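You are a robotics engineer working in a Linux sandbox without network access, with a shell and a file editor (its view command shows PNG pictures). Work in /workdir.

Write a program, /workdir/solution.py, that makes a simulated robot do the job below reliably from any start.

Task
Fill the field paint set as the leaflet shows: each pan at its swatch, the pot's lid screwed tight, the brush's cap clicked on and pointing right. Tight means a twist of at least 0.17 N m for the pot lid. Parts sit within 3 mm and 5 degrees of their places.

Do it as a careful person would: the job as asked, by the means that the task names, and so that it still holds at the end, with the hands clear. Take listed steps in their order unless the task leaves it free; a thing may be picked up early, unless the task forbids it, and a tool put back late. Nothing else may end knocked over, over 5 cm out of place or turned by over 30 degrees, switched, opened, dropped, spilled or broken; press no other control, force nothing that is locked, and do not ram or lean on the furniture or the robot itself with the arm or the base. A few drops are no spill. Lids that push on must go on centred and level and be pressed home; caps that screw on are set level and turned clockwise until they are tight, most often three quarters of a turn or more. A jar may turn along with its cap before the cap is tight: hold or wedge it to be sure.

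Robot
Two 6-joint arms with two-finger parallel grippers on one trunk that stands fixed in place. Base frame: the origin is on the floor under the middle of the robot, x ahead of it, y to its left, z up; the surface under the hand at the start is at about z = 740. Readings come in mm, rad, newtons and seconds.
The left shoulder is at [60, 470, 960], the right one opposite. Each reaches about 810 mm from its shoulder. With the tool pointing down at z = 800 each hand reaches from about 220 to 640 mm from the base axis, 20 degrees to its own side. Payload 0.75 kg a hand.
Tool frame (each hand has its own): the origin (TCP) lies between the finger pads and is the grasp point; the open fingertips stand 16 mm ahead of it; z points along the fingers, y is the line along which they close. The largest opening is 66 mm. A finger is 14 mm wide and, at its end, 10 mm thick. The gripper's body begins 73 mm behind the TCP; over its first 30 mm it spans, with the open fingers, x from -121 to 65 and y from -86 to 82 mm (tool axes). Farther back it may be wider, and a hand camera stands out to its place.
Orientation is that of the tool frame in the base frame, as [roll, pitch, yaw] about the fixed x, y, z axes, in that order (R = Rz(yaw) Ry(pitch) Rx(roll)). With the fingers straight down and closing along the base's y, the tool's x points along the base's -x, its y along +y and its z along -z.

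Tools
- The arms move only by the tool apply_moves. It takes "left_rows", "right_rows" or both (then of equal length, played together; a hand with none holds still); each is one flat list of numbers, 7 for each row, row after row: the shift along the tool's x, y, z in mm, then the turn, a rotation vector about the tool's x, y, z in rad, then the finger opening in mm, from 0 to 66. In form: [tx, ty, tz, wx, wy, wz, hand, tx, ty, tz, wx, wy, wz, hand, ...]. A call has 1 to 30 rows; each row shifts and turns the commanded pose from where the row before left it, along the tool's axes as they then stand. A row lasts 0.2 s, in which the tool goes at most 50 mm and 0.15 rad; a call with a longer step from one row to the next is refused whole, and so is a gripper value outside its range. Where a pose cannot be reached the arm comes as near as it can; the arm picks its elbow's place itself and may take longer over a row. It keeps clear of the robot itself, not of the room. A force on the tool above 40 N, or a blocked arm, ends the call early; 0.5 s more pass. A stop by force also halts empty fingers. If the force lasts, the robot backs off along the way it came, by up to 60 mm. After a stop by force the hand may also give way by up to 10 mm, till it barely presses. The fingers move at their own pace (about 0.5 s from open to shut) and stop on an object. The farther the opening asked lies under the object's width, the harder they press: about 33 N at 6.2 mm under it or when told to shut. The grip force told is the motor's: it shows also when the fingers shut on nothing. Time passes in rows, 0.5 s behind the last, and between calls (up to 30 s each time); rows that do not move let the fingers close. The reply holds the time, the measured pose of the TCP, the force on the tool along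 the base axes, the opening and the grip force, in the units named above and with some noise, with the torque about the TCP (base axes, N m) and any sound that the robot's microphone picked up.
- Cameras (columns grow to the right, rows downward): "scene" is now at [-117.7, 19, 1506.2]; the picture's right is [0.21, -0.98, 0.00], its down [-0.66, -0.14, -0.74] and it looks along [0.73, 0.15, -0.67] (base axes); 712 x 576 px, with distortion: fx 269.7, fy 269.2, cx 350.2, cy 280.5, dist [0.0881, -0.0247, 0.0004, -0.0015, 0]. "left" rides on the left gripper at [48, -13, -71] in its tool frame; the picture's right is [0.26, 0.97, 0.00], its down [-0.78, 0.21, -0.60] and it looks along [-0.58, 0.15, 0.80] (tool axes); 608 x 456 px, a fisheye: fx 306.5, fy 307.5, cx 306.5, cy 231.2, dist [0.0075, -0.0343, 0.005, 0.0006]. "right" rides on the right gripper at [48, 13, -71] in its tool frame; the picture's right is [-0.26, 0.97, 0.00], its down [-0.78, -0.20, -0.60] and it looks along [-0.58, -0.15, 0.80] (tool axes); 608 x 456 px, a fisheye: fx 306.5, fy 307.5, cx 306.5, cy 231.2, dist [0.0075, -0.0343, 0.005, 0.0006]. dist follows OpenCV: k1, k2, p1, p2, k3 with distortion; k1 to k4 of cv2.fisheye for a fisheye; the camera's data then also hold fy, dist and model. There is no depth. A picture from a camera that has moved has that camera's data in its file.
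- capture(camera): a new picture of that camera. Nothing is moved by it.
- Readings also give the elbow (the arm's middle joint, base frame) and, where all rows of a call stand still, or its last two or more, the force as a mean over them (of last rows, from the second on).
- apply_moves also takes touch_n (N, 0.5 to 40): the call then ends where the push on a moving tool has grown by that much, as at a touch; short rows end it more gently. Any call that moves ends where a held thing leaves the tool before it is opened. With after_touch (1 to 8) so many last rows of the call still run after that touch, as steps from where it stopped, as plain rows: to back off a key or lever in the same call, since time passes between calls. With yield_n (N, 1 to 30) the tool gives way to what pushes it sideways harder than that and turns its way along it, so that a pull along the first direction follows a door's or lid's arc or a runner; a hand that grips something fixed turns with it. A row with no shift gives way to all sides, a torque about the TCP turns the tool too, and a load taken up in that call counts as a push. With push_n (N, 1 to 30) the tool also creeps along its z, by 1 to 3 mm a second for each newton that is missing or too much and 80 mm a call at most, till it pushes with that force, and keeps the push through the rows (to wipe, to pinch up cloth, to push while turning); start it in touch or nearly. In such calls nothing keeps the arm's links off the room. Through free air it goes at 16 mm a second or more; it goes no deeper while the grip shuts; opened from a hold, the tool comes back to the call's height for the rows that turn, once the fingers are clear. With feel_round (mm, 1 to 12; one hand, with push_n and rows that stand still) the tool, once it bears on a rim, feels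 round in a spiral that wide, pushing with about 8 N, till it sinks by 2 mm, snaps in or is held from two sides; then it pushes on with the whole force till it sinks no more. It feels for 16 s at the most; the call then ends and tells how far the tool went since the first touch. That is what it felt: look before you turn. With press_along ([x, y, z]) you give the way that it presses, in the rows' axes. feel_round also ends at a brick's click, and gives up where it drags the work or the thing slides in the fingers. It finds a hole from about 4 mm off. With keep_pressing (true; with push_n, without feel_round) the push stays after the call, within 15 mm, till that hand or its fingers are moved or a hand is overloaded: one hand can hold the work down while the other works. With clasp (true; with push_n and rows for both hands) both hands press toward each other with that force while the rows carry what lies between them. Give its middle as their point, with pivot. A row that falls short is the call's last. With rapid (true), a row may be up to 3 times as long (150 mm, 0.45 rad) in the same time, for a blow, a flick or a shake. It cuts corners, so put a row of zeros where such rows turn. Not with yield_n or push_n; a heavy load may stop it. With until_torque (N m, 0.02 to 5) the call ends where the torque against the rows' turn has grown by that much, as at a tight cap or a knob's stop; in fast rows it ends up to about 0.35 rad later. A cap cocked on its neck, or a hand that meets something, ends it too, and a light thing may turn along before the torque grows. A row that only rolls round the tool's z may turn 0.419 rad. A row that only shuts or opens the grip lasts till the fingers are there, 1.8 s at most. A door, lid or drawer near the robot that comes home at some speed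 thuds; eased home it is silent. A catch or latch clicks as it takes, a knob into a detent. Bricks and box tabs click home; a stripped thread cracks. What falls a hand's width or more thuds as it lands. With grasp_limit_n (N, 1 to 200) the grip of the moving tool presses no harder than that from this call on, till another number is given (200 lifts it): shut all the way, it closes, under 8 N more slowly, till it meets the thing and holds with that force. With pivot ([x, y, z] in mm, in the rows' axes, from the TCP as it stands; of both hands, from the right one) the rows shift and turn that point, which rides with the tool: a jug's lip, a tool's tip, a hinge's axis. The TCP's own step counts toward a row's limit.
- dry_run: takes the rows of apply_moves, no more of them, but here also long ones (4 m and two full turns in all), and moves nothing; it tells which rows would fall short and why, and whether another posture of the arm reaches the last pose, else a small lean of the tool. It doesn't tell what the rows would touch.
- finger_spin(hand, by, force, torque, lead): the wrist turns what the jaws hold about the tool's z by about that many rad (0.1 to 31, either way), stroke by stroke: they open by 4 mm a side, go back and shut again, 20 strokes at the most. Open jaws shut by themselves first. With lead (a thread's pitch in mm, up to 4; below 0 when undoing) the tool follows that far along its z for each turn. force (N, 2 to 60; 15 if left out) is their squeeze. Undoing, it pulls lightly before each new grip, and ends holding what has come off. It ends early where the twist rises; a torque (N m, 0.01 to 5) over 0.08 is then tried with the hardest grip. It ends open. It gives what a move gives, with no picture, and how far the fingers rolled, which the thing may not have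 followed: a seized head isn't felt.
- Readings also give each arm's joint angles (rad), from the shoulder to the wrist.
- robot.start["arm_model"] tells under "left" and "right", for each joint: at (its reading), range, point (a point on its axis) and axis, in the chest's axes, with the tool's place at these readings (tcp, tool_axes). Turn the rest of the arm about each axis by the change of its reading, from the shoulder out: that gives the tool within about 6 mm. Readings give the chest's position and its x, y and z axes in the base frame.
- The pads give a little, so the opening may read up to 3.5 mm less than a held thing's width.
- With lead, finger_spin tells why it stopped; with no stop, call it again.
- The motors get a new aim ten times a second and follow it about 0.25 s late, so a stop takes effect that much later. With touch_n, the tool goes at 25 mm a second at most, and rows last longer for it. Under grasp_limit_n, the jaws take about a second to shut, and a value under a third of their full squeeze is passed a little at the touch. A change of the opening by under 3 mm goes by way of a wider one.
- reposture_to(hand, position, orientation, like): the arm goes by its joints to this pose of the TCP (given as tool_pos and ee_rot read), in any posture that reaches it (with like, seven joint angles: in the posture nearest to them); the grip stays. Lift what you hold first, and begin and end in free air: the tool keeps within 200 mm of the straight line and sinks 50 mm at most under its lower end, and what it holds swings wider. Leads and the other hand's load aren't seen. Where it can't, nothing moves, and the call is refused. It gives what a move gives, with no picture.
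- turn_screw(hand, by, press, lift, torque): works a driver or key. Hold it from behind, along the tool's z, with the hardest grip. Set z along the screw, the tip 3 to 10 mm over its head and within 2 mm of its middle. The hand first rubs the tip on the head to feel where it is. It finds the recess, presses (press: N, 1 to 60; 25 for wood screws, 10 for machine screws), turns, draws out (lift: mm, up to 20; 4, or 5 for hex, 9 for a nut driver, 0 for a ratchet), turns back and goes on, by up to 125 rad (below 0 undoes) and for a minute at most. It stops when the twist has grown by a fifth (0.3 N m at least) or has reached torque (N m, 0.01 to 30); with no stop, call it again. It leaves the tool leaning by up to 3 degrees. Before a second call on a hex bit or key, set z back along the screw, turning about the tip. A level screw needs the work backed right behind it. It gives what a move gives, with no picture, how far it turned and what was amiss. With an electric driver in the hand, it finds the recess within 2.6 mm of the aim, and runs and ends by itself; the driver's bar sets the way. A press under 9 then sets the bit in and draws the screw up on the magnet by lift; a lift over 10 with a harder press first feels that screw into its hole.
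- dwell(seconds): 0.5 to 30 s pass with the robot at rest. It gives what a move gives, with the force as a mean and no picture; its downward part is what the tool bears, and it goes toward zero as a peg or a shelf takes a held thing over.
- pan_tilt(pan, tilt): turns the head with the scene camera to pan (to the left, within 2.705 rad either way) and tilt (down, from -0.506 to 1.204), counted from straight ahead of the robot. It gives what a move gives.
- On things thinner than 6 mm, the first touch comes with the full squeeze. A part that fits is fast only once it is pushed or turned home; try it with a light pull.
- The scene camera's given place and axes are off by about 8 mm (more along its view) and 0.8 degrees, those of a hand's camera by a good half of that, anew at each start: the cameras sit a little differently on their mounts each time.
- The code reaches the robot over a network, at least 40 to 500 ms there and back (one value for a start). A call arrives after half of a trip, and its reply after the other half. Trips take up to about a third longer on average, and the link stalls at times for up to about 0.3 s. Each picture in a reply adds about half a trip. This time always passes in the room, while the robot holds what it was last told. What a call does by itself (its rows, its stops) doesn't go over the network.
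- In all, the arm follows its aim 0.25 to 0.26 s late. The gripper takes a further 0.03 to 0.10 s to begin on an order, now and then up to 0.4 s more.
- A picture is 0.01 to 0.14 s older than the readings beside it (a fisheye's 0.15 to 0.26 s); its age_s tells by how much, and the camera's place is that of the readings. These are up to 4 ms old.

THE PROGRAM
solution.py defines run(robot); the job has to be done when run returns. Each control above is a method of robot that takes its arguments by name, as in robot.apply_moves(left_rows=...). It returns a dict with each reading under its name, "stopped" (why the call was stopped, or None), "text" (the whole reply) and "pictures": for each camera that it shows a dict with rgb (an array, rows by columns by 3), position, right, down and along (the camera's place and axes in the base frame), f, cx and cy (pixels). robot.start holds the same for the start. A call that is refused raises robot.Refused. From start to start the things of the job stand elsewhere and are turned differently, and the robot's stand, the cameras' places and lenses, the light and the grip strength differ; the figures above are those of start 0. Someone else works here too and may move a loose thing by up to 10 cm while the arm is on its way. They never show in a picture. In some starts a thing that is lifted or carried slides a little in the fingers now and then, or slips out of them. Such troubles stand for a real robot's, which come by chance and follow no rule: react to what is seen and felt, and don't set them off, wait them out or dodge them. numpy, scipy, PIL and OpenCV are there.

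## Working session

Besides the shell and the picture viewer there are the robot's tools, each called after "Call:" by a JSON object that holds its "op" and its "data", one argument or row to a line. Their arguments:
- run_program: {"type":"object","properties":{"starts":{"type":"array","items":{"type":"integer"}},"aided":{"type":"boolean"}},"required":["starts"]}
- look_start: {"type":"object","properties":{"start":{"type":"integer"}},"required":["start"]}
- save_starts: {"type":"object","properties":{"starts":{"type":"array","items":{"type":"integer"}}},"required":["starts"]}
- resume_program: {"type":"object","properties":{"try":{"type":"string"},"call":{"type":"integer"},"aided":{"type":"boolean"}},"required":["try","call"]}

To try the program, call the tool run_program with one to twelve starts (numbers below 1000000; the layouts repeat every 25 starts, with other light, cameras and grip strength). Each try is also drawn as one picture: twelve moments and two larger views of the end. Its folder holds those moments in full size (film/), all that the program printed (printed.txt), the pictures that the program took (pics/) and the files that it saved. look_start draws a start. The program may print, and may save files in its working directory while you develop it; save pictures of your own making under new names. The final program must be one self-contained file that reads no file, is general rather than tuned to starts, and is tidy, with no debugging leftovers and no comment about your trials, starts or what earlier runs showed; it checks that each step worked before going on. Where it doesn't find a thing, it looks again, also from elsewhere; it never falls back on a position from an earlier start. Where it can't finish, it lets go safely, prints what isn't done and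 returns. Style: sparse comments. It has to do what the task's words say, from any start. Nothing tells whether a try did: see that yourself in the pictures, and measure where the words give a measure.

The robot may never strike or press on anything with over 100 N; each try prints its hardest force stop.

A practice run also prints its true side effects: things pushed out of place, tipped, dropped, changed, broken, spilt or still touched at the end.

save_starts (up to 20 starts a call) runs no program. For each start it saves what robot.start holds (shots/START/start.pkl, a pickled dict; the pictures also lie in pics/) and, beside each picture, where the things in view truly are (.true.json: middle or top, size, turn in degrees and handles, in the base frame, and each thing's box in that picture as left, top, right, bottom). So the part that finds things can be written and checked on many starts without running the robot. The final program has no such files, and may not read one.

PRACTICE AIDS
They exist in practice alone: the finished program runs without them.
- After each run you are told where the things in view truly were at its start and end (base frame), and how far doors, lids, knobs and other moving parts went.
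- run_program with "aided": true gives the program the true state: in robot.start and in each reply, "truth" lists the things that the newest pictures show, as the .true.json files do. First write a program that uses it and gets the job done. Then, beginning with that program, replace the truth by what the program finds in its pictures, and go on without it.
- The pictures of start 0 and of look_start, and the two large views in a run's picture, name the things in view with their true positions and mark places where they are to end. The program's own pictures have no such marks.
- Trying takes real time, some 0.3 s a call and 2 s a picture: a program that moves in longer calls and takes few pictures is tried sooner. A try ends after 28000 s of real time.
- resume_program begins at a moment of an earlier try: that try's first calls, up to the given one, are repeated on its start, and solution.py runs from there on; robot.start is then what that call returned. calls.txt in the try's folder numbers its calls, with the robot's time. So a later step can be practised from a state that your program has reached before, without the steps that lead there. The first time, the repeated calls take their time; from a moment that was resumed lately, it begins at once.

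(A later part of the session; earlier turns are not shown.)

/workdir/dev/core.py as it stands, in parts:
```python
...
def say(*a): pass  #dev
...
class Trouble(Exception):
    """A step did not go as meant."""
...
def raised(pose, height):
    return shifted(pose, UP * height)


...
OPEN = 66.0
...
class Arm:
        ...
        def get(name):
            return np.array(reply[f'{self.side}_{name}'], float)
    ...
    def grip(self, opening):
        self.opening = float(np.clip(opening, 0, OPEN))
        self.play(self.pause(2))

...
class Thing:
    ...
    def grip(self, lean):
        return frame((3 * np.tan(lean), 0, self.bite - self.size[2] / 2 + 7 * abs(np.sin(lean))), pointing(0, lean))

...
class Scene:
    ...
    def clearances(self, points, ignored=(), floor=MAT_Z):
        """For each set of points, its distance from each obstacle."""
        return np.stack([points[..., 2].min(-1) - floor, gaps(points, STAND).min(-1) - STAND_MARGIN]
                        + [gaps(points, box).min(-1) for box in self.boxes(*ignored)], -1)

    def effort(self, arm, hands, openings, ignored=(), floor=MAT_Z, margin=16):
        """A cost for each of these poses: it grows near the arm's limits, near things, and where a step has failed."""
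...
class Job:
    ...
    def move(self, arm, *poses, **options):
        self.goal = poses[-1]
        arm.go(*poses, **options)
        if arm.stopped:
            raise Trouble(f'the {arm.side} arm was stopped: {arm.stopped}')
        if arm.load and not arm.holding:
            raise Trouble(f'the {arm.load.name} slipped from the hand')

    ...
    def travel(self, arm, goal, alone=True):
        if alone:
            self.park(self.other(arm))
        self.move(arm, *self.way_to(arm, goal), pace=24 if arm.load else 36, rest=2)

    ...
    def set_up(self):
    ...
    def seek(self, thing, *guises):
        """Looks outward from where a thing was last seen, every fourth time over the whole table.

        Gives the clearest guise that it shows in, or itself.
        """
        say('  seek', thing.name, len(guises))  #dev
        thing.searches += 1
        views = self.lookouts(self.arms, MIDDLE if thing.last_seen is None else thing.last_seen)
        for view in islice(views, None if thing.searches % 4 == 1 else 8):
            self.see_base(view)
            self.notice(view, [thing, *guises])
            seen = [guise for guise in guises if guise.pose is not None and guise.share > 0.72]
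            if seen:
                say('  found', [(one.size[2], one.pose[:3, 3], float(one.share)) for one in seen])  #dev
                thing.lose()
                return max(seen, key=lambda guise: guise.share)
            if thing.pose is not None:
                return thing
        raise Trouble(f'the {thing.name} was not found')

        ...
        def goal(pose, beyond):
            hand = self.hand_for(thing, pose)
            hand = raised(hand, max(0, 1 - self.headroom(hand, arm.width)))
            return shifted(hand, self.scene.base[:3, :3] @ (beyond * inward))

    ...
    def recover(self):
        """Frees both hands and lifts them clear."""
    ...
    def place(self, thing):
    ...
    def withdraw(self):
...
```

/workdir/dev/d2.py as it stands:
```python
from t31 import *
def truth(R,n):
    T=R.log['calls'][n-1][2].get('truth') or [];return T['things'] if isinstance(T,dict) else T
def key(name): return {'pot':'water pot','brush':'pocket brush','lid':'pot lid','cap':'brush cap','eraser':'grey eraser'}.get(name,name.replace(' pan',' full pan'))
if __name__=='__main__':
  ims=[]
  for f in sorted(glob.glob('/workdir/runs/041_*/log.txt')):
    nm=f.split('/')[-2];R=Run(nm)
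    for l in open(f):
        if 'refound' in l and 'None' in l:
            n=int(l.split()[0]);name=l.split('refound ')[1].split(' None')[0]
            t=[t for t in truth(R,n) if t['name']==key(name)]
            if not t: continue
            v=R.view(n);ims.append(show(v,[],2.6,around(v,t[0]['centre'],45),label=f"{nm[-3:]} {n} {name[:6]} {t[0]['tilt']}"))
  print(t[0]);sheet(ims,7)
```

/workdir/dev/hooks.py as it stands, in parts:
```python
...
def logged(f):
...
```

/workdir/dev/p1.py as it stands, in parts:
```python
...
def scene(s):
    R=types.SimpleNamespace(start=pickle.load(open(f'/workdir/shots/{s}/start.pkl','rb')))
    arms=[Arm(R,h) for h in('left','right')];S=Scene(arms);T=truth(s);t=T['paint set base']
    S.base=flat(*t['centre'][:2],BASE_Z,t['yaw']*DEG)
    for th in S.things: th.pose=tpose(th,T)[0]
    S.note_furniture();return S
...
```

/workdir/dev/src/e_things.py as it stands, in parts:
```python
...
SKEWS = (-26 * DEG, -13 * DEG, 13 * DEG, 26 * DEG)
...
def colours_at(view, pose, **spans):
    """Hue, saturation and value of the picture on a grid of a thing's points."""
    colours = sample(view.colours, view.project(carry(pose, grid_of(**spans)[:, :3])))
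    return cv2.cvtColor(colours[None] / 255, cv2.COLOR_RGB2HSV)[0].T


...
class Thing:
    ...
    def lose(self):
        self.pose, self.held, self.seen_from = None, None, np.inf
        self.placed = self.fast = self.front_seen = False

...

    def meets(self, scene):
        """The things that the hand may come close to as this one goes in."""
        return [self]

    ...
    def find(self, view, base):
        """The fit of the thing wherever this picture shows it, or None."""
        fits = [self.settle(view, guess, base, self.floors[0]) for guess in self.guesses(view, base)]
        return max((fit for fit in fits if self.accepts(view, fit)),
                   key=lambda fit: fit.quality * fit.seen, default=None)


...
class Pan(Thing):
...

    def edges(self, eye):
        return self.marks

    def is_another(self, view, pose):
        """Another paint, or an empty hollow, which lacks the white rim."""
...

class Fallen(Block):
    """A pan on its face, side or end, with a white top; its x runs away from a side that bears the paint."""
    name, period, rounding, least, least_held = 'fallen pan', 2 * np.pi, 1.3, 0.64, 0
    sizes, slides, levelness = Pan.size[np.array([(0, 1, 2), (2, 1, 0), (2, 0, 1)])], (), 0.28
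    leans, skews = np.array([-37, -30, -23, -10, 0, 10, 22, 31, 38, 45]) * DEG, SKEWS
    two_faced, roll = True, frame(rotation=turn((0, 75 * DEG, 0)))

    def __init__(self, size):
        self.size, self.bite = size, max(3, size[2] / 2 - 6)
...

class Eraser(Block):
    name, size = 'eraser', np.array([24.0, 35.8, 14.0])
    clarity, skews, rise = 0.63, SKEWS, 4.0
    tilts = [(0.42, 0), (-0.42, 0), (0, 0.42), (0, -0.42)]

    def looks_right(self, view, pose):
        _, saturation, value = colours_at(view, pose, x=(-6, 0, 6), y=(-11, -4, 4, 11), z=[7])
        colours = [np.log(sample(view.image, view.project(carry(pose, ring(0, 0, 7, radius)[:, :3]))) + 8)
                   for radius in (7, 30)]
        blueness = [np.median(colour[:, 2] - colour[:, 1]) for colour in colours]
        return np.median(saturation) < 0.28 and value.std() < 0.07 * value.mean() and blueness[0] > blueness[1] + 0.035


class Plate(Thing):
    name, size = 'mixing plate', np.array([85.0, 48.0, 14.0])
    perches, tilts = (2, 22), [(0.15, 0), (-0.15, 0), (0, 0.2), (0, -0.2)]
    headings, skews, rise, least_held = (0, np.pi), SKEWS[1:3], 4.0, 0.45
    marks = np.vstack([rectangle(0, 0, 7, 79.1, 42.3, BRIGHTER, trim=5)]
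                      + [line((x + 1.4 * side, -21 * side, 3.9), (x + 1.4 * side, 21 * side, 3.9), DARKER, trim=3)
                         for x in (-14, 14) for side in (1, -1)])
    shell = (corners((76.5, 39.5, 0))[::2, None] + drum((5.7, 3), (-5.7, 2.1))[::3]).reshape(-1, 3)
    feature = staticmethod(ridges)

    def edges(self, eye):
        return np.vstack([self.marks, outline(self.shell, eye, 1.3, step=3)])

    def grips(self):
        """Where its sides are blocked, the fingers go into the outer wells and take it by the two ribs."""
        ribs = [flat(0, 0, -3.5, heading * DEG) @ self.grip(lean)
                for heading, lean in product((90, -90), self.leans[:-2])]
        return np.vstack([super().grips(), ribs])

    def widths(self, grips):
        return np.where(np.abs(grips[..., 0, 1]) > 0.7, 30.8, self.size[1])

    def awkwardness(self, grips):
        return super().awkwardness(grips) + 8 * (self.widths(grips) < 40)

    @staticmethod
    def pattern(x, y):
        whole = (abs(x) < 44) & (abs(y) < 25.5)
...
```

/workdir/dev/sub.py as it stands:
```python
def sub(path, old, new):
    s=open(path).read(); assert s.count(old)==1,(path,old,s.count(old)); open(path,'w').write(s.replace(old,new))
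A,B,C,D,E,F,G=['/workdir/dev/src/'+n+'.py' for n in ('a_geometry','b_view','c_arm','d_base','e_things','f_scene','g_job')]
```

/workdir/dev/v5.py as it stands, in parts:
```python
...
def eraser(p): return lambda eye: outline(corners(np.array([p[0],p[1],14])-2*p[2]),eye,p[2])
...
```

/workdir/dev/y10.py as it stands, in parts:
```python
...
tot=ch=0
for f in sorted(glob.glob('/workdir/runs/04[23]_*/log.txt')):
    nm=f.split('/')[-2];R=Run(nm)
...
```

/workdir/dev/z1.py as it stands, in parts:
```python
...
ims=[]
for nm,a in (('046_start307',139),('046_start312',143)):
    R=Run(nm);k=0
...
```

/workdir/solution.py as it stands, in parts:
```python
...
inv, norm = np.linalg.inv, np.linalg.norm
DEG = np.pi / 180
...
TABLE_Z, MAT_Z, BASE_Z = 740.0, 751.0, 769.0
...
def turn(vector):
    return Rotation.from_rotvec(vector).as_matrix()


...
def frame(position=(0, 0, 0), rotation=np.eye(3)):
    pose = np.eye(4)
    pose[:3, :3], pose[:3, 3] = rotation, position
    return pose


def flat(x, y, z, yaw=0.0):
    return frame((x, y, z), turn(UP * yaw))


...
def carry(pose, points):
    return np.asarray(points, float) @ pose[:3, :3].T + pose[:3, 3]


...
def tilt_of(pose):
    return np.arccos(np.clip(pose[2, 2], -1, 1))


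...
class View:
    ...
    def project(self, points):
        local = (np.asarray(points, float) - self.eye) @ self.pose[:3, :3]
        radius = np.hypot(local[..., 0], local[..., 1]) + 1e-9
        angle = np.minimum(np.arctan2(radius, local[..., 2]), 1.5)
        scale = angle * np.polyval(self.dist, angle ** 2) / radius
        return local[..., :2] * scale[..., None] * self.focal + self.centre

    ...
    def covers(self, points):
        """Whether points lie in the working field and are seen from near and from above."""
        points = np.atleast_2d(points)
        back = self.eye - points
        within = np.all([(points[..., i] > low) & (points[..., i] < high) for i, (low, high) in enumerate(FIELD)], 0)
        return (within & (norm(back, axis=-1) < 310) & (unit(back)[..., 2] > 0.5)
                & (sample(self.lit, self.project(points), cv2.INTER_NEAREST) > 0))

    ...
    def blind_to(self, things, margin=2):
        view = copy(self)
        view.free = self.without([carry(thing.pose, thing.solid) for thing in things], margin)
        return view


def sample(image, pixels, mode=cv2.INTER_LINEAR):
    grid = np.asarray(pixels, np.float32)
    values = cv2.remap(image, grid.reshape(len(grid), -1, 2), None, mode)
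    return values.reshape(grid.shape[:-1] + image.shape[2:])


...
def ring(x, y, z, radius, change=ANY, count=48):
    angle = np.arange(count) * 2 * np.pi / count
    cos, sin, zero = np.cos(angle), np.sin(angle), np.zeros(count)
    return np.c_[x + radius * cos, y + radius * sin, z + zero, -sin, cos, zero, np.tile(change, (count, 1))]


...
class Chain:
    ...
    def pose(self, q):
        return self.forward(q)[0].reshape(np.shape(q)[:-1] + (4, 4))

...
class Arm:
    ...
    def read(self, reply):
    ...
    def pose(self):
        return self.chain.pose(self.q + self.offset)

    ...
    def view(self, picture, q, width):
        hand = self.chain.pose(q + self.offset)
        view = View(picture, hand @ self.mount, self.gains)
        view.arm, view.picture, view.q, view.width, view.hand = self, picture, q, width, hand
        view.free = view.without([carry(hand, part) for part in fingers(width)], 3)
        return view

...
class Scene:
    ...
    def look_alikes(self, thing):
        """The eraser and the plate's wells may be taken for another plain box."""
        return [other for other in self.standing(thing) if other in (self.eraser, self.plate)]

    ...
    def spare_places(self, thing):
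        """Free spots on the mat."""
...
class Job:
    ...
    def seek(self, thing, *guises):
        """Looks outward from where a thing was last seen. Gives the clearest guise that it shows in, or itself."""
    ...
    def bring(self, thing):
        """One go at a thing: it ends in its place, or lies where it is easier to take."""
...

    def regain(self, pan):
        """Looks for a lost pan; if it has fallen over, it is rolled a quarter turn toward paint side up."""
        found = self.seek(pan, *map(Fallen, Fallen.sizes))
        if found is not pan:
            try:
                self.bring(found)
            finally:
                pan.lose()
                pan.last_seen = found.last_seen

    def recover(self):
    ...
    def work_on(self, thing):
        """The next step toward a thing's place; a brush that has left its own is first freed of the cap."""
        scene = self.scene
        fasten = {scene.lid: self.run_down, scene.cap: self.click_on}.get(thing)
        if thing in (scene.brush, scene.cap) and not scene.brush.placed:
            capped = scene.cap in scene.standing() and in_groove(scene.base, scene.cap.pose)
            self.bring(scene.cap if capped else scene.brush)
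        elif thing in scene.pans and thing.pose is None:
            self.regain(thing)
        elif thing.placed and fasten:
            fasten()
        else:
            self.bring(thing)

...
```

View /workdir/dev/img/a.png

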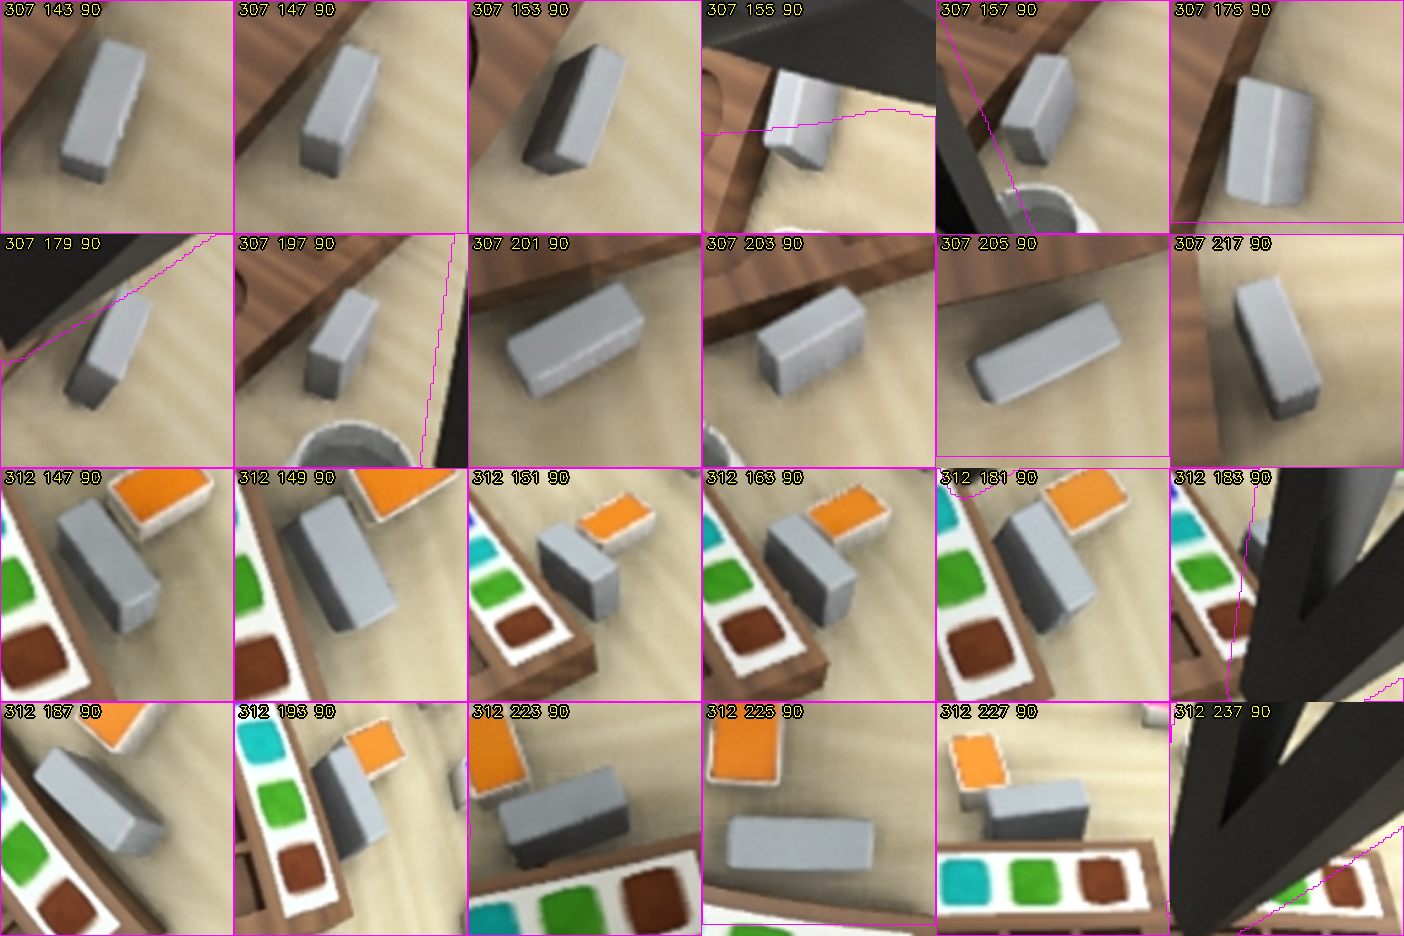

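```bash
cd /workdir/dev; export OMP_NUM_THREADS=1 OPENBLAS_NUM_THREADS=1; cp -r src src_046; cat > p54.py <<'EOF'
from sub import *
s=open('src/e_things.py').read()
a=s.index('class Fallen(Block):'); b=s.index('class Plate(Thing):')
new='''class Eraser(Block):
    name, size = 'eraser', np.array([24.0, 35.8, 14.0])
    clarity, skews, rise = 0.63, SKEWS, 4.0
    tilts = [(0.42, 0), (-0.42, 0), (0, 0.42), (0, -0.42)]

    def guises(self):
        return [FallenEraser(self.size[order]) for order in ([2, 1, 0], [2, 0, 1])]

    def looks_right(self, view, pose):
        x, y, z = self.size / 2
        _, saturation, value = colours_at(view, pose, x=(-x / 2, 0, x / 2), y=np.linspace(-0.61, 0.61, 4) * y, z=[z])
        colours = [np.log(sample(view.image, view.project(carry(pose, ring(0, 0, z, radius)[:, :3]))) + 8)
                   for radius in (x * 7 / 12, 30)]
        blueness = [np.median(colour[:, 2] - colour[:, 1]) for colour in colours]
        return np.median(saturation) < 0.28 and value.std() < 0.07 * value.mean() and blueness[0] > blueness[1] + 0.035


class Fallen(Block):
    """A box that has tipped over; a quarter turn about its y brings it nearer to right side up."""
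    least, least_held, slides, levelness = 0.64, 0, (), 0.28
    leans, skews = np.array([-37, -30, -23, -10, 0, 10, 22, 31, 38, 45]) * DEG, SKEWS
    roll = frame(rotation=turn((0, 75 * DEG, 0)))

    def __init__(self, size):
        self.size, self.bite = size, max(3, size[2] / 2 - 6)
        super().__init__()

    def ways(self, scene):
        """Free places on the mat, in the base's frame, with the box rolled far enough to settle on its next face."""
        spots = scene.spare_places(self)
        spots = spots[np.argsort(norm(spots - scene.base[:3, 3], axis=1))[:20:4]]
        height = MAT_Z - carry(self.roll, self.solid)[:, 2].min()
        return [inv(scene.base) @ flat(*spot[:2], height, yaw) @ self.roll
                for spot, yaw in product(spots, np.arange(8) * np.pi / 4)]

    def arrival(self, way):
        return way


class FallenEraser(Fallen):
    name, looks_right = 'fallen eraser', Eraser.looks_right


class FallenPan(Fallen):
    """A pan on its face, side or end, with a white top; its x runs away from a side that bears the paint."""
    name, rounding = 'fallen pan', 1.3

    def __init__(self, size):
        if size[2] > size.min():
            self.period, self.two_faced = 2 * np.pi, True
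        super().__init__(size)

    def shows_front(self, view, end):
        face = colours_at(view, self.pose, x=[end * self.size[0] / 2], y=(-5, 0, 5), z=(-4, 0, 4))
        say('paint', float(np.median(face[1])))  #dev
        return np.median(face[1]) > 0.42

    def looks_right(self, view, pose):
        _, saturation, value = colours_at(view, pose, x=(-3, 0, 3), y=(-6, 0, 6), z=[self.size[2] / 2])
        return saturation.max() < 0.3 and value.min() > 0.6 * view.brightness


'''
open('src/e_things.py','w').write(s[:a]+new+s[b:])
sub(E,'''    def meets(self, scene):
        """The things that the hand''','''    def guises(self):
        """What it would look like had it fallen over."""
        return []

    def meets(self, scene):
        """The things that the hand''')
sub(E,'''    def edges(self, eye):
        return self.marks

''','''    def guises(self):
        return [FallenPan(self.size[order]) for order in ([0, 1, 2], [2, 1, 0], [2, 0, 1])]

    def edges(self, eye):
        return self.marks

''')
sub(G,'''    def regain(self, pan):
        """Looks for a lost pan; if it has fallen over, it is rolled a quarter turn toward paint side up."""
        found = self.seek(pan, *map(Fallen, Fallen.sizes))
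        if found is not pan:
            try:
                self.bring(found)
            finally:
                pan.lose()
                pan.last_seen = found.last_seen
''','''    def regain(self, thing):
        """Looks for a lost thing; if it has fallen over, it is rolled a quarter turn toward right side up."""
        found = self.seek(thing, *thing.guises())
        if found is not thing:
            try:
                self.bring(found)
            finally:
                thing.lose()
                thing.last_seen = found.last_seen
''')
sub(G,"elif thing in scene.pans and thing.pose is None:","elif thing.pose is None and thing.guises():")
EOF
python3 p54.py && python3 build.py && cp final_044.py ../solution.py
cat > z2.py <<'E'
from d2 import *
import sys
def test(nm,ns,limit):
    R=Run(nm);k=0
    for n in ns:
        try: v=R.view(n)
        except Exception: continue
        t=[t for t in truth(R,n) if t['name']==key('eraser')]
        if not t or not v.covers(np.array(t[0]['centre'])): continue
        s=scene(R,n);out=[];s.eraser.lose()
        for g in [s.eraser]+s.eraser.guises():
            f=g.find(v.blind_to(s.look_alikes(g),0),s.base)
            if f: out.append(f"z{g.size[2]:.0f}: {f.share:.2f} q{f.quality:.2f} off {(f.pose[:3,3]-t[0]['centre']).round()} t{tilt_of(f.pose)/DEG:.0f}")
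        print(nm[-3:],n,'tilt',t[0]['tilt'],'d %.0f'%norm(v.eye-t[0]['centre']),out,flush=True);k+=1
        if k==limit: break
if sys.argv[1]=='a':
    test('046_start307',range(140,300),14);test('046_start312',range(144,300),14)
else:
    for f in sorted(glob.glob('/workdir/runs/04[23]_*/log.txt'))+sorted(glob.glob('/workdir/runs/041_*/log.txt')):
        try: test(f.split('/')[-2],range(8,60,1),3)
        except Exception as e: print(f,repr(e)[:80])
E
(timeout 250 python3 z2.py a > o1.txt 2>&1 &  timeout 250 python3 z2.py b > o2.txt 2>&1; wait); cat o1.txt o2.txt
```

```text
307 143 tilt 90 d 230 ['z24: 0.94 q0.80 off [-1.  3. -0.] t0', 'z36: 0.72 q0.59 off [-10.  -0.   6.] t1']
307 147 tilt 90 d 255 ['z24: 0.72 q0.65 off [-1.  3. -0.] t0']
307 153 tilt 90 d 257 ['z24: 0.99 q0.93 off [-1.  2. -0.] t0', 'z36: 0.69 q0.58 off [-12.   6.   5.] t0']
307 155 tilt 90 d 304 []
307 157 tilt 90 d 303 ['z24: 0.99 q0.84 off [-0.  4.  0.] t0']
307 175 tilt 90 d 242 ['z24: 0.96 q0.86 off [-1.  5. -1.] t0']
307 179 tilt 90 d 276 ['z24: 0.73 q0.67 off [-1.  1. -0.] t0']
307 197 tilt 90 d 296 ['z24: 0.92 q0.83 off [-1.  2.  0.] t0', 'z36: 0.70 q0.58 off [-15.  -4.   5.] t0']
307 201 tilt 90 d 224 ['z24: 0.90 q0.82 off [-1.  3. -1.] t0']
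307 203 tilt 90 d 267 ['z24: 0.95 q0.82 off [-1.  3.  0.] t0']
307 205 tilt 90 d 219 ['z24: 0.91 q0.80 off [-2.  1. -1.] t1']
307 217 tilt 90 d 232 ['z24: 0.94 q0.90 off [-1.  3. -0.] t0', 'z36: 0.92 q0.84 off [-2.  1. -1.] t16']
307 219 tilt 90 d 235 ['z36: 0.80 q0.62 off [3. 8. 6.] t0']
307 223 tilt 90 d 277 ['z24: 0.97 q0.92 off [-1.  2. -0.] t0', 'z36: 0.75 q0.67 off [-5.  1. -1.] t12']
312 147 tilt 90 d 240 ['z24: 0.97 q0.89 off [-0.  5. -1.] t0']
312 149 tilt 90 d 228 ['z24: 0.91 q0.84 off [-1.  5. -1.] t0']
312 151 tilt 90 d 308 []
312 163 tilt 90 d 282 []
312 181 tilt 90 d 259 ['z24: 0.84 q0.74 off [-0.  5. -1.] t0']
312 183 tilt 90 d 309 []
312 187 tilt 90 d 259 ['z24: 0.82 q0.75 off [-1.  6.  0.] t0']
312 193 tilt 90 d 302 []
312 223 tilt 90 d 238 ['z24: 0.94 q0.84 off [ 0.  5. -0.] t0']
312 225 tilt 90 d 218 ['z24: 0.97 q0.81 off [-1.  4. -1.] t0', 'z36: 0.66 q0.50 off [-1.  6.  5.] t0']
312 227 tilt 90 d 288 ['z24: 0.76 q0.70 off [-0.  5. -0.] t0']
312 237 tilt 90 d 310 []
312 239 tilt 90 d 238 ['z24: 0.89 q0.79 off [-0.  6. -0.] t0']
312 241 tilt 90 d 230 ['z24: 0.86 q0.82 off [-2.  5. -0.] t0', 'z36: 0.77 q0.72 off [-0.  8. -0.] t15']
300 20 tilt 0 d 271 ['z14: 0.93 q0.84 off [-15.  -5.  -8.] t4']
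300 24 tilt 0 d 293 []
300 28 tilt 0 d 250 ['z14: 0.97 q0.78 off [-0.  4. -1.] t0', 'z24: 0.67 q0.62 off [-0. -0. -1.] t13']
302 42 tilt 0 d 272 ['z14: 0.93 q0.87 off [2. 1. 0.] t0']
305 26 tilt 23 d 240 ['z14: 0.95 q0.79 off [ 4. -2.  0.] t25', 'z36: 0.73 q0.68 off [-4. -4. 17.] t16']
305 30 tilt 23 d 266 ['z14: 0.98 q0.86 off [12.  1. -8.] t35']
305 34 tilt 23 d 254 ['z14: 0.89 q0.85 off [ 6. -1. -1.] t27']
308 40 tilt 23 d 238 ['z14: 0.89 q0.77 off [ 8.  1. -3.] t19', 'z36: 0.74 q0.71 off [-3.  0. 10.] t15']
317 16 tilt 0 d 289 ['z14: 0.77 q0.69 off [ 9. 10. -1.] t0']
317 18 tilt 0 d 309 []
317 24 tilt 0 d 231 []
318 42 tilt 0 d 253 ['z14: 0.98 q0.90 off [-1. -1. -1.] t0']
301 40 tilt 0 d 235 ['z14: 0.82 q0.70 off [-5.  4. -2.] t0']
303 36 tilt 0 d 289 ['z14: 0.88 q0.84 off [-5. -2.  0.] t0', 'z24: 0.68 q0.61 off [-8.  0.  0.] t17']
304 13 tilt 0 d 306 []
304 27 tilt 0 d 283 []
304 29 tilt 0 d 234 ['z14: 0.88 q0.83 off [11. -6. -1.] t0', 'z24: 0.67 q0.54 off [ 5. -7.  6.] t0']
306 38 tilt 0 d 233 ['z14: 0.89 q0.73 off [-5.  0. -2.] t0']
307 38 tilt 0 d 300 []
307 40 tilt 0 d 227 ['z14: 0.85 q0.79 off [-1.  2. -0.] t0']
309 24 tilt 0 d 295 []
309 38 tilt 0 d 224 ['z14: 0.91 q0.80 off [ 6. -0. -3.] t0']
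310 24 tilt 0 d 273 ['z24: 0.82 q0.77 off [-25.  13.  -2.] t22']
310 40 tilt 0 d 226 ['z14: 1.00 q0.92 off [  0.  -7. -11.] t2']
313 38 tilt 0 d 260 ['z14: 0.94 q0.80 off [ 1.  5. -1.] t7']
300 20 tilt 0 d 271 ['z14: 0.93 q0.85 off [-14.  -5.  -8.] t4']
300 24 tilt 0 d 292 []
300 28 tilt 0 d 250 ['z14: 0.92 q0.79 off [-0.  4. -1.] t0', 'z24: 0.66 q0.62 off [-0. -0. -1.] t14']
302 42 tilt 0 d 272 ['z14: 0.92 q0.88 off [2. 1. 0.] t0']
305 26 tilt 23 d 240 ['z14: 0.95 q0.78 off [ 5. -2. -1.] t24', 'z36: 0.76 q0.68 off [-5. -4. 17.] t16']
305 30 tilt 23 d 267 ['z14: 0.97 q0.88 off [ 9. -1. -3.] t27']
305 34 tilt 23 d 254 ['z14: 0.89 q0.85 off [ 5. -2. -1.] t27']
308 40 tilt 23 d 237 ['z14: 0.88 q0.76 off [ 8.  1. -5.] t19', 'z36: 0.70 q0.62 off [-5.  1. 12.] t15']
310 24 tilt 0 d 272 ['z24: 0.82 q0.77 off [-24.  12.  -2.] t22']
310 40 tilt 0 d 226 ['z14: 1.00 q0.93 off [ -0.  -7. -10.] t4']
313 38 tilt 0 d 260 ['z14: 0.88 q0.81 off [-1.  5.  2.] t1']
317 16 tilt 0 d 289 ['z14: 0.84 q0.71 off [ 9.  9. -1.] t0']
317 18 tilt 0 d 308 ['z14: 0.96 q0.81 off [ 9.  8. -6.] t4']
317 24 tilt 0 d 232 []
318 42 tilt 0 d 253 ['z14: 0.99 q0.91 off [-1. -2. -1.] t0', 'z24: 0.65 q0.57 off [-1.  0. -5.] t21']
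```

```bash
cd /workdir/dev; sed -n 76,140p hooks.py; grep -l restore x*.py | tail -3; cat $(grep -l restore x*.py | sort -V | tail -1); sed -n 136,146p ../runs/046_start307/calls.txt | cut -c1-150; cat build.py
```

```text
def restore(robot, name, call):
    """Rebuilds the job as it was at a call of an earlier try."""
    import glob
    log = _pickle.load(open(glob.glob(f'/workdir/runs/{name}*')[0] + '/log.pkl', 'rb'))
    now, robot.start = robot.start, log['start']
    LOG['start'] = log['start']
    job = Job(robot)
    for arm in job.arms:
        view = [kw for n, k, kw in log['notes'] if k == 'view' and kw['side'] == arm.side and n <= call][-1]
        go = [kw for n, k, kw in log['notes'] if k == 'go' and kw['side'] == arm.side and n <= call][-1]
        arm.offset = [kw for n, k, kw in log['notes'] if k == 'go' and kw['side'] == arm.side][-1]['offset']
        arm.mount = [kw for n, k, kw in log['notes'] if k == 'view' and kw['side'] == arm.side][-1]['mount']
        arm.command, arm.way, arm.doubt = go['command'], go['way'], 0.35
        arm.opening = [c[1][arm.side + '_rows'][-1] for c in log['calls'][:call] if arm.side + '_rows' in c[1]][-1]
        arm.read(now)
    states = [kw for n, k, kw in log['notes'] if k == 'scene' and n <= call]
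    if states:
        state = states[-1]
        job.scene.base, job.scene.mat, job.scene.fixtures = state['base'], state['mat'], state['fixtures']
        if 'lid' not in state['things']:
            job.scene.pot = job.scene.join(job.scene.pot, ShutPot())
        if 'cap' not in state['things']:
            job.scene.brush = job.scene.join(job.scene.brush, CappedBrush())
        for thing in job.scene.things:
            thing.__dict__.update(state['things'][thing.name])
        for arm, load in zip(job.arms, state['loads']):
            arm.load = next((t for t in job.scene.things if t.name == load), None)
    return job


def _snapshot(job):
    s = job.scene
    note('scene', base=s.base, mat=s.mat, fixtures=list(s.fixtures), loads=[a.load and a.load.name for a in job.arms],
         things={t.name: {k: getattr(t, k) for k in ('pose', 'held', 'last_seen', 'placed', 'fast', 'seen_from', 'turned', 'front_seen') if hasattr(t, k)} for t in s.things})


_move = Job.move


def _logged_move(self, *a, **k):
    _snapshot(self)
    return _move(self, *a, **k)


Job.move = _logged_move
x11.py
x14.py
x9.py
@logged
def run(robot):
    job=restore(robot,'026_start101',300);s=job.scene
    job.place(s.eraser)
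    job.place(s.plate)
136 379.5 s apply_moves
137 380.8 s apply_moves
138 382.3 s apply_moves
139 382.7 s capture
140 384.1 s apply_moves
141 386.4 s apply_moves
142 390.1 s apply_moves
143 390.5 s capture
144 393.9 s apply_moves
145 394.2 s capture
146 397.6 s apply_moves
import sys,glob,re
src=''.join(open(f).read() for f in sorted(glob.glob('/workdir/dev/src/*.py')))
open('/workdir/dev/core.py','w').write(src)
if len(sys.argv)>1 and sys.argv[1]=='final':
    open('/workdir/solution.py','w').write(''.join(l for l in src.splitlines(True) if not l.rstrip().endswith('#dev')))
elif len(sys.argv)>1:
    open('/workdir/solution.py','w').write(src+'\n\n'+open('/workdir/dev/hooks.py').read()+'\n\n'+open(sys.argv[1]).read())
```

```bash
cd /workdir/dev; export OMP_NUM_THREADS=1 OPENBLAS_NUM_THREADS=1; cat > p55.py <<'EOF'
from sub import *
sub(G,"guise.share > 0.72]","guise.share > guise.clarity]")
sub(E,"name, looks_right = 'fallen eraser', Eraser.looks_right","name, clarity, looks_right = 'fallen eraser', 0.83, Eraser.looks_right")
sub(E,"name, rounding = 'fallen pan', 1.3","name, clarity, rounding = 'fallen pan', 0.72, 1.3")
EOF
python3 p55.py
cat > x25.py <<'EOF'
import random
_take=Job.take; DONE=set(); CHOSEN=[]
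def tru(arm,word):
    T=arm.robot.capture(camera=arm.side).get('truth') or []; T=T['things'] if isinstance(T,dict) else T
    return [(t['centre'],t['yaw'],t['tilt']) for t in T if word in t['name']]
def take(self,arm,thing,grip):
    _take(self,arm,thing,grip); self.last=arm
    if thing in CHOSEN and thing not in DONE:
        DONE.add(thing); s=self.scene
        for _ in range(300):
            out=random.uniform(2,8)*thing.size.max()/40
            xy=random.choice([(113+out,random.uniform(-50,40)),(random.uniform(-90,90),85+out),(random.uniform(-90,90),85+out)])
            rest=s.base@flat(*xy,thing.size[2]/2+8,random.uniform(0,6.28)); goal=rest@inv(thing.held)
            if s.effort(arm,goal[None],66)[0]<10 and s.clearances(carry(rest,thing.hull)[None]).min()>4: break
        else: return
        self.travel(arm,raised(goal,30)); self.move(arm,goal,pace=10); arm.grip(arm.width+12); arm.grip(OPEN)
        say('  DROP',thing.name,tru(arm,thing.name.split()[0]))
        raise Trouble('dropped')
Job.take=take
_s=Job.seek
def seek(self,*a,n=[0]):
    n[0]+=1
    if n[0]>9: raise RuntimeError('too many seeks')
    return _s(self,*a)
Job.seek=seek
def topple(job,end):
    s=job.scene; e=s.eraser
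    if e.pose is None: job.seek(e)
    f=FallenEraser(e.size[[1,0,2]] if end else e.size); f.pose=e.pose@flat(0,0,0,np.pi/2*end); f.last_seen=e.last_seen
    f.tilts=e.tilts; f.levelness=0.12
    e.lose()
    try: job.bring(f)
    except Trouble as t: say('  topple trouble',t); job.recover()
    e.last_seen=f.last_seen
    say('  TOPPLED',end,tru(job.last,'eraser'))
def run(robot):
    job=Job(robot); job.set_up(); s=job.scene
    CHOSEN.append(s.lid); s.lid.fastening=None
    topple(job,random.random()<0.5)
    for t in (s.eraser,s.pot,s.lid): print(t.name,job.place(t),t.searches,t.trouble)
    job.withdraw()
run=logged(run)
EOF
python3 build.py x25.py
```

```text
(no output)
```

Call:
{"op": "run_program", "data": {
  "starts": [302,307,309,312,318,320],
  "aided": true
}}

```text
start 302: the program ran to its end; ended at 432 s after 186 calls; force stops 0; side effects: none; picture: runs/047_start302/film.png
truly, at the start (base frame, mm): paint set base middle [391.0, -69.0, 760.0], turned -92.0 degrees; yellow full pan middle [607.0, -36.0, 757.0], turned 123.0 degrees; orange full pan middle [519.0, -125.0, 757.0], turned -83.0 degrees; red full pan middle [585.0, 55.0, 757.0], turned -14.0 degrees; pink full pan middle [518.0, -224.0, 757.0], turned 91.0 degrees; purple full pan middle [521.0, -73.0, 757.0], turned -106.0 degrees; blue full pan middle [610.0, -208.0, 757.0], turned 140.0 degrees; teal full pan middle [524.0, 31.0, 757.0], turned -83.0 degrees; green full pan middle [544.0, -162.0, 757.0], turned 78.0 degrees; brown full pan middle [522.0, -21.0, 757.0], turned -88.0 degrees; mixing plate middle [508.0, 234.0, 754.0], turned 131.0 degrees; grey eraser middle [539.0, -351.0, 758.0], turned 147.0 degrees; water pot middle [290.0,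 -306.0, 771.0], turned 116.0 degrees; pocket brush middle [384.0, 91.0, 765.0], turned -92.0 degrees; pot lid middle [435.0, -241.0, 757.0], turned 49.0 degrees; brush cap middle [381.0, 156.0, 765.0], turned -92.0 degrees
truly, at the end (base frame, mm): paint set base middle [387.0, -72.0, 760.0], turned -92.0 degrees; yellow full pan middle [607.0, -36.0, 757.0], turned 123.0 degrees; orange full pan middle [519.0, -125.0, 757.0], turned -83.0 degrees; red full pan middle [585.0, 55.0, 757.0], turned -14.0 degrees; pink full pan middle [518.0, -224.0, 757.0], turned 91.0 degrees; purple full pan middle [521.0, -73.0, 757.0], turned -106.0 degrees; blue full pan middle [610.0, -208.0, 757.0], turned 140.0 degrees; teal full pan middle [524.0, 31.0, 757.0], turned -83.0 degrees; green full pan middle [544.0, -162.0, 757.0], turned 78.0 degrees; brown full pan middle [522.0, -21.0, 757.0], turned -88.0 degrees; mixing plate middle [508.0, 234.0, 754.0], turned 131.0 degrees; grey eraser middle [358.0, -89.0, 771.0], turned 88.0 degrees; water pot middle [356.0, -148.0, 784.0], turned 116.0 degrees; pocket brush middle [384.0, 91.0, 765.0], turned -92.0 degrees; pot lid middle [356.0, -148.0, 805.0], turned -64.0 degrees; brush cap middle [381.0, 156.0, 765.0], turned -92.0 degrees
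eraser True 2 None
pot True 0 None
lid True 1 dropped

start 307: the program ran to its end; ended at 484 s after 180 calls; force stops 0; side effects: none; picture: runs/047_start307/film.png
truly, at the start (base frame, mm): paint set base middle [371.0, -6.0, 760.0], turned -89.0 degrees; yellow full pan middle [565.0, 23.0, 757.0], turned -80.0 degrees; orange full pan middle [487.0, -87.0, 757.0], turned 173.0 degrees; red full pan middle [576.0, 82.0, 757.0], turned 168.0 degrees; pink full pan middle [516.0, -153.0, 757.0], turned 24.0 degrees; purple full pan middle [501.0, -4.0, 757.0], turned -103.0 degrees; blue full pan middle [582.0, -110.0, 757.0], turned 57.0 degrees; teal full pan middle [489.0, 94.0, 757.0], turned 148.0 degrees; green full pan middle [566.0, -29.0, 757.0], turned -85.0 degrees; brown full pan middle [500.0, 48.0, 757.0], turned -85.0 degrees; mixing plate middle [538.0, 240.0, 758.0], turned 12.0 degrees; grey eraser middle [557.0, -256.0, 758.0], turned 171.0 degrees; water pot middle [310.0, -183.0, 771.0], turned 129.0 degrees; pocket brush middle [356.0, 153.0, 765.0], turned -89.0 degrees; pot lid middle [437.0, -253.0, 757.0], turned -133.0 degrees; brush cap middle [349.0, 217.0, 765.0], turned -89.0 degrees
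truly, at the end (base frame, mm): paint set base middle [369.0, -9.0, 760.0], turned -88.0 degrees; yellow full pan middle [565.0, 23.0, 757.0], turned -80.0 degrees; orange full pan middle [487.0, -89.0, 757.0], turned 173.0 degrees; red full pan middle [576.0, 82.0, 757.0], turned 168.0 degrees; pink full pan middle [516.0, -153.0, 757.0], turned 24.0 degrees; purple full pan middle [501.0, -4.0, 757.0], turned -103.0 degrees; blue full pan middle [582.0, -110.0, 757.0], turned 57.0 degrees; teal full pan middle [489.0, 94.0, 757.0], turned 148.0 degrees; green full pan middle [566.0, -29.0, 757.0], turned -85.0 degrees; brown full pan middle [500.0, 48.0, 757.0], turned -85.0 degrees; mixing plate middle [538.0, 240.0, 758.0], turned 12.0 degrees; grey eraser middle [342.0, -27.0, 771.0], turned 91.0 degrees; water pot middle [343.0, -86.0, 784.0], turned 128.0 degrees; pocket brush middle [356.0, 153.0, 765.0], turned -89.0 degrees; pot lid middle [343.0, -86.0, 805.0], turned 162.0 degrees; brush cap middle [349.0, 217.0, 765.0], turned -89.0 degrees
eraser True 4 the fingers did not get down beside the fallen eraser
pot True 0 None
lid True 1 dropped

start 309: the program ran to its end; ended at 370 s after 147 calls; force stops 0; side effects: none; picture: runs/047_start309/film.png
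truly, at the start (base frame, mm): paint set base middle [340.0, -71.0, 760.0], turned -89.0 degrees; yellow full pan middle [535.0, -42.0, 757.0], turned -80.0 degrees; orange full pan middle [471.0, -108.0, 757.0], turned 92.0 degrees; red full pan middle [534.0, 10.0, 757.0], turned -103.0 degrees; pink full pan middle [472.0, -173.0, 757.0], turned -85.0 degrees; purple full pan middle [470.0, -69.0, 757.0], turned -103.0 degrees; blue full pan middle [512.0, -216.0, 757.0], turned -172.0 degrees; teal full pan middle [468.0, 35.0, 757.0], turned -80.0 degrees; green full pan middle [536.0, -94.0, 757.0], turned -85.0 degrees; brown full pan middle [469.0, -17.0, 757.0], turned -85.0 degrees; mixing plate middle [559.0, 171.0, 758.0], turned -38.0 degrees; grey eraser middle [479.0, -311.0, 758.0], turned 14.0 degrees; water pot middle [345.0, -275.0, 771.0], turned 45.0 degrees; pocket brush middle [325.0, 88.0, 765.0], turned -89.0 degrees; pot lid middle [409.0, -270.0, 757.0], turned -89.0 degrees; brush cap middle [318.0, 153.0, 765.0], turned -89.0 degrees
truly, at the end (base frame, mm): paint set base middle [337.0, -75.0, 760.0], turned -90.0 degrees; yellow full pan middle [535.0, -42.0, 757.0], turned -80.0 degrees; orange full pan middle [471.0, -108.0, 757.0], turned 92.0 degrees; red full pan middle [534.0, 10.0, 757.0], turned -103.0 degrees; pink full pan middle [472.0, -173.0, 757.0], turned -85.0 degrees; purple full pan middle [470.0, -69.0, 757.0], turned -103.0 degrees; blue full pan middle [512.0, -216.0, 757.0], turned -172.0 degrees; teal full pan middle [468.0, 35.0, 757.0], turned -80.0 degrees; green full pan middle [536.0, -94.0, 757.0], turned -85.0 degrees; brown full pan middle [469.0, -17.0, 757.0], turned -85.0 degrees; mixing plate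 middle [559.0, 171.0, 758.0], turned -38.0 degrees; grey eraser middle [309.0, -91.0, 771.0], turned 91.0 degrees; water pot middle [309.0, -151.0, 784.0], turned 46.0 degrees; pocket brush middle [325.0, 88.0, 765.0], turned -89.0 degrees; pot lid middle [309.0, -151.0, 805.0], turned 167.0 degrees; brush cap middle [318.0, 152.0, 765.0], turned -89.0 degrees
eraser True 1 None
pot True 0 None
lid True 1 dropped

start 312: the program ran to its end; ended at 512 s after 208 calls; force stops 0; side effects: none; picture: runs/047_start312/film.png
truly, at the start (base frame, mm): paint set base middle [340.0, -60.0, 760.0], turned -90.0 degrees; yellow full pan middle [535.0, -34.0, 757.0], turned -81.0 degrees; orange full pan middle [470.0, -112.0, 757.0], turned -81.0 degrees; red full pan middle [535.0, 18.0, 757.0], turned -104.0 degrees; pink full pan middle [515.0, -195.0, 757.0], turned 83.0 degrees; purple full pan middle [470.0, -60.0, 757.0], turned -104.0 degrees; blue full pan middle [535.0, -138.0, 757.0], turned -104.0 degrees; teal full pan middle [470.0, 44.0, 757.0], turned -81.0 degrees; green full pan middle [535.0, -86.0, 757.0], turned -86.0 degrees; brown full pan middle [470.0, -8.0, 757.0], turned -86.0 degrees; mixing plate middle [557.0, 131.0, 758.0], turned -83.0 degrees; grey eraser middle [464.0, -181.0, 758.0], turned 148.0 degrees; water pot middle [241.0, -249.0, 771.0], turned 14.0 degrees; pocket brush middle [328.0, 99.0, 765.0], turned -90.0 degrees; pot lid middle [443.0, -302.0, 757.0], turned -49.0 degrees; brush cap middle [322.0, 164.0, 765.0], turned -90.0 degrees
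truly, at the end (base frame, mm): paint set base middle [343.0, -66.0, 760.0], turned -89.0 degrees; yellow full pan middle [535.0, -34.0, 757.0], turned -81.0 degrees; orange full pan middle [470.0, -112.0, 757.0], turned -81.0 degrees; red full pan middle [535.0, 18.0, 757.0], turned -104.0 degrees; pink full pan middle [515.0, -195.0, 757.0], turned 83.0 degrees; purple full pan middle [470.0, -60.0, 757.0], turned -104.0 degrees; blue full pan middle [535.0, -138.0, 757.0], turned -104.0 degrees; teal full pan middle [470.0, 44.0, 757.0], turned -81.0 degrees; green full pan middle [535.0, -86.0, 757.0], turned -86.0 degrees; brown full pan middle [470.0, -8.0, 757.0], turned -86.0 degrees; mixing plate middle [557.0, 131.0, 758.0], turned -83.0 degrees; grey eraser middle [315.0, -84.0, 771.0], turned -88.0 degrees; water pot middle [316.0, -142.0, 784.0], turned 12.0 degrees; pocket brush middle [328.0, 99.0, 765.0], turned -90.0 degrees; pot lid middle [316.0, -142.0, 805.0], turned 106.0 degrees; brush cap middle [322.0, 164.0, 765.0], turned -90.0 degrees
eraser True 4 the eraser was not found
pot True 0 None
lid True 1 dropped

start 318: the program ran to its end; ended at 392 s after 162 calls; force stops 0; side effects: none; picture: runs/047_start318/film.png
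truly, at the start (base frame, mm): paint set base middle [391.0, -15.0, 760.0], turned -93.0 degrees; yellow full pan middle [587.0, 2.0, 757.0], turned -84.0 degrees; orange full pan middle [528.0, -131.0, 757.0], turned -43.0 degrees; red full pan middle [604.0, 85.0, 757.0], turned -66.0 degrees; pink full pan middle [514.0, -185.0, 757.0], turned -15.0 degrees; purple full pan middle [539.0, -27.0, 757.0], turned -98.0 degrees; blue full pan middle [576.0, -172.0, 757.0], turned -97.0 degrees; teal full pan middle [538.0, 107.0, 757.0], turned -74.0 degrees; green full pan middle [601.0, -108.0, 757.0], turned -136.0 degrees; brown full pan middle [523.0, 31.0, 757.0], turned -89.0 degrees; mixing plate middle [560.0, 282.0, 754.0], turned -54.0 degrees; grey eraser middle [600.0, -227.0, 758.0], turned 174.0 degrees; water pot middle [363.0, -236.0, 771.0], turned 64.0 degrees; pocket brush middle [386.0, 145.0, 765.0], turned -93.0 degrees; pot lid middle [464.0, -232.0, 757.0], turned 0.0 degrees; brush cap middle [384.0, 210.0, 765.0], turned -93.0 degrees
truly, at the end (base frame, mm): paint set base middle [392.0, -16.0, 760.0], turned -92.0 degrees; yellow full pan middle [587.0, 2.0, 757.0], turned -84.0 degrees; orange full pan middle [528.0, -131.0, 757.0], turned -43.0 degrees; red full pan middle [604.0, 85.0, 757.0], turned -66.0 degrees; pink full pan middle [514.0, -185.0, 757.0], turned -15.0 degrees; purple full pan middle [540.0, -27.0, 757.0], turned -98.0 degrees; blue full pan middle [576.0, -172.0, 757.0], turned -97.0 degrees; teal full pan middle [538.0, 107.0, 757.0], turned -74.0 degrees; green full pan middle [601.0, -108.0, 757.0], turned -136.0 degrees; brown full pan middle [523.0, 31.0, 757.0], turned -89.0 degrees; mixing plate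 middle [560.0, 282.0, 754.0], turned -54.0 degrees; grey eraser middle [363.0, -33.0, 771.0], turned -92.0 degrees; water pot middle [360.0, -92.0, 784.0], turned 54.0 degrees; pocket brush middle [386.0, 145.0, 765.0], turned -93.0 degrees; pot lid middle [360.0, -92.0, 805.0], turned 166.0 degrees; brush cap middle [384.0, 210.0, 765.0], turned -93.0 degrees
eraser True 2 None
pot True 0 None
lid True 1 dropped

start 320: the program ran to its end; ended at 399 s after 164 calls; force stops 0; side effects: none; picture: runs/047_start320/film.png
truly, at the start (base frame, mm): paint set base middle [342.0, 22.0, 760.0], turned -89.0 degrees; yellow full pan middle [536.0, 50.0, 757.0], turned -80.0 degrees; orange full pan middle [461.0, -42.0, 757.0], turned -155.0 degrees; red full pan middle [536.0, 102.0, 757.0], turned -103.0 degrees; pink full pan middle [522.0, -120.0, 757.0], turned 63.0 degrees; purple full pan middle [454.0, 20.0, 757.0], turned 23.0 degrees; blue full pan middle [538.0, -54.0, 757.0], turned -103.0 degrees; teal full pan middle [471.0, 128.0, 757.0], turned -80.0 degrees; green full pan middle [537.0, -2.0, 757.0], turned -85.0 degrees; brown full pan middle [471.0, 76.0, 757.0], turned -85.0 degrees; mixing plate middle [417.0, 289.0, 758.0], turned 143.0 degrees; grey eraser middle [419.0, -265.0, 755.0], turned -26.0 degrees; water pot middle [323.0, -146.0, 771.0], turned 14.0 degrees; pocket brush middle [328.0, 181.0, 765.0], turned -89.0 degrees; pot lid middle [414.0, -141.0, 757.0], turned -83.0 degrees; brush cap middle [321.0, 246.0, 765.0], turned -89.0 degrees
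truly, at the end (base frame, mm): paint set base middle [340.0, 23.0, 760.0], turned -90.0 degrees; yellow full pan middle [536.0, 50.0, 757.0], turned -80.0 degrees; orange full pan middle [461.0, -42.0, 757.0], turned -155.0 degrees; red full pan middle [536.0, 102.0, 757.0], turned -103.0 degrees; pink full pan middle [522.0, -120.0, 757.0], turned 63.0 degrees; purple full pan middle [454.0, 20.0, 757.0], turned 23.0 degrees; blue full pan middle [538.0, -54.0, 757.0], turned -103.0 degrees; teal full pan middle [471.0, 128.0, 757.0], turned -80.0 degrees; green full pan middle [537.0, -2.0, 757.0], turned -85.0 degrees; brown full pan middle [471.0, 76.0, 757.0], turned -85.0 degrees; mixing plate middle [417.0, 289.0, 758.0], turned 143.0 degrees; grey eraser middle [312.0, 6.0, 771.0], turned -89.0 degrees; water pot middle [312.0, -54.0, 784.0], turned 16.0 degrees; pocket brush middle [328.0, 181.0, 765.0], turned -89.0 degrees; pot lid middle [312.0, -54.0, 805.0], turned -164.0 degrees; brush cap middle [321.0, 246.0, 765.0], turned -89.0 degrees
eraser True 2 None
pot True 0 None
lid True 1 dropped
```

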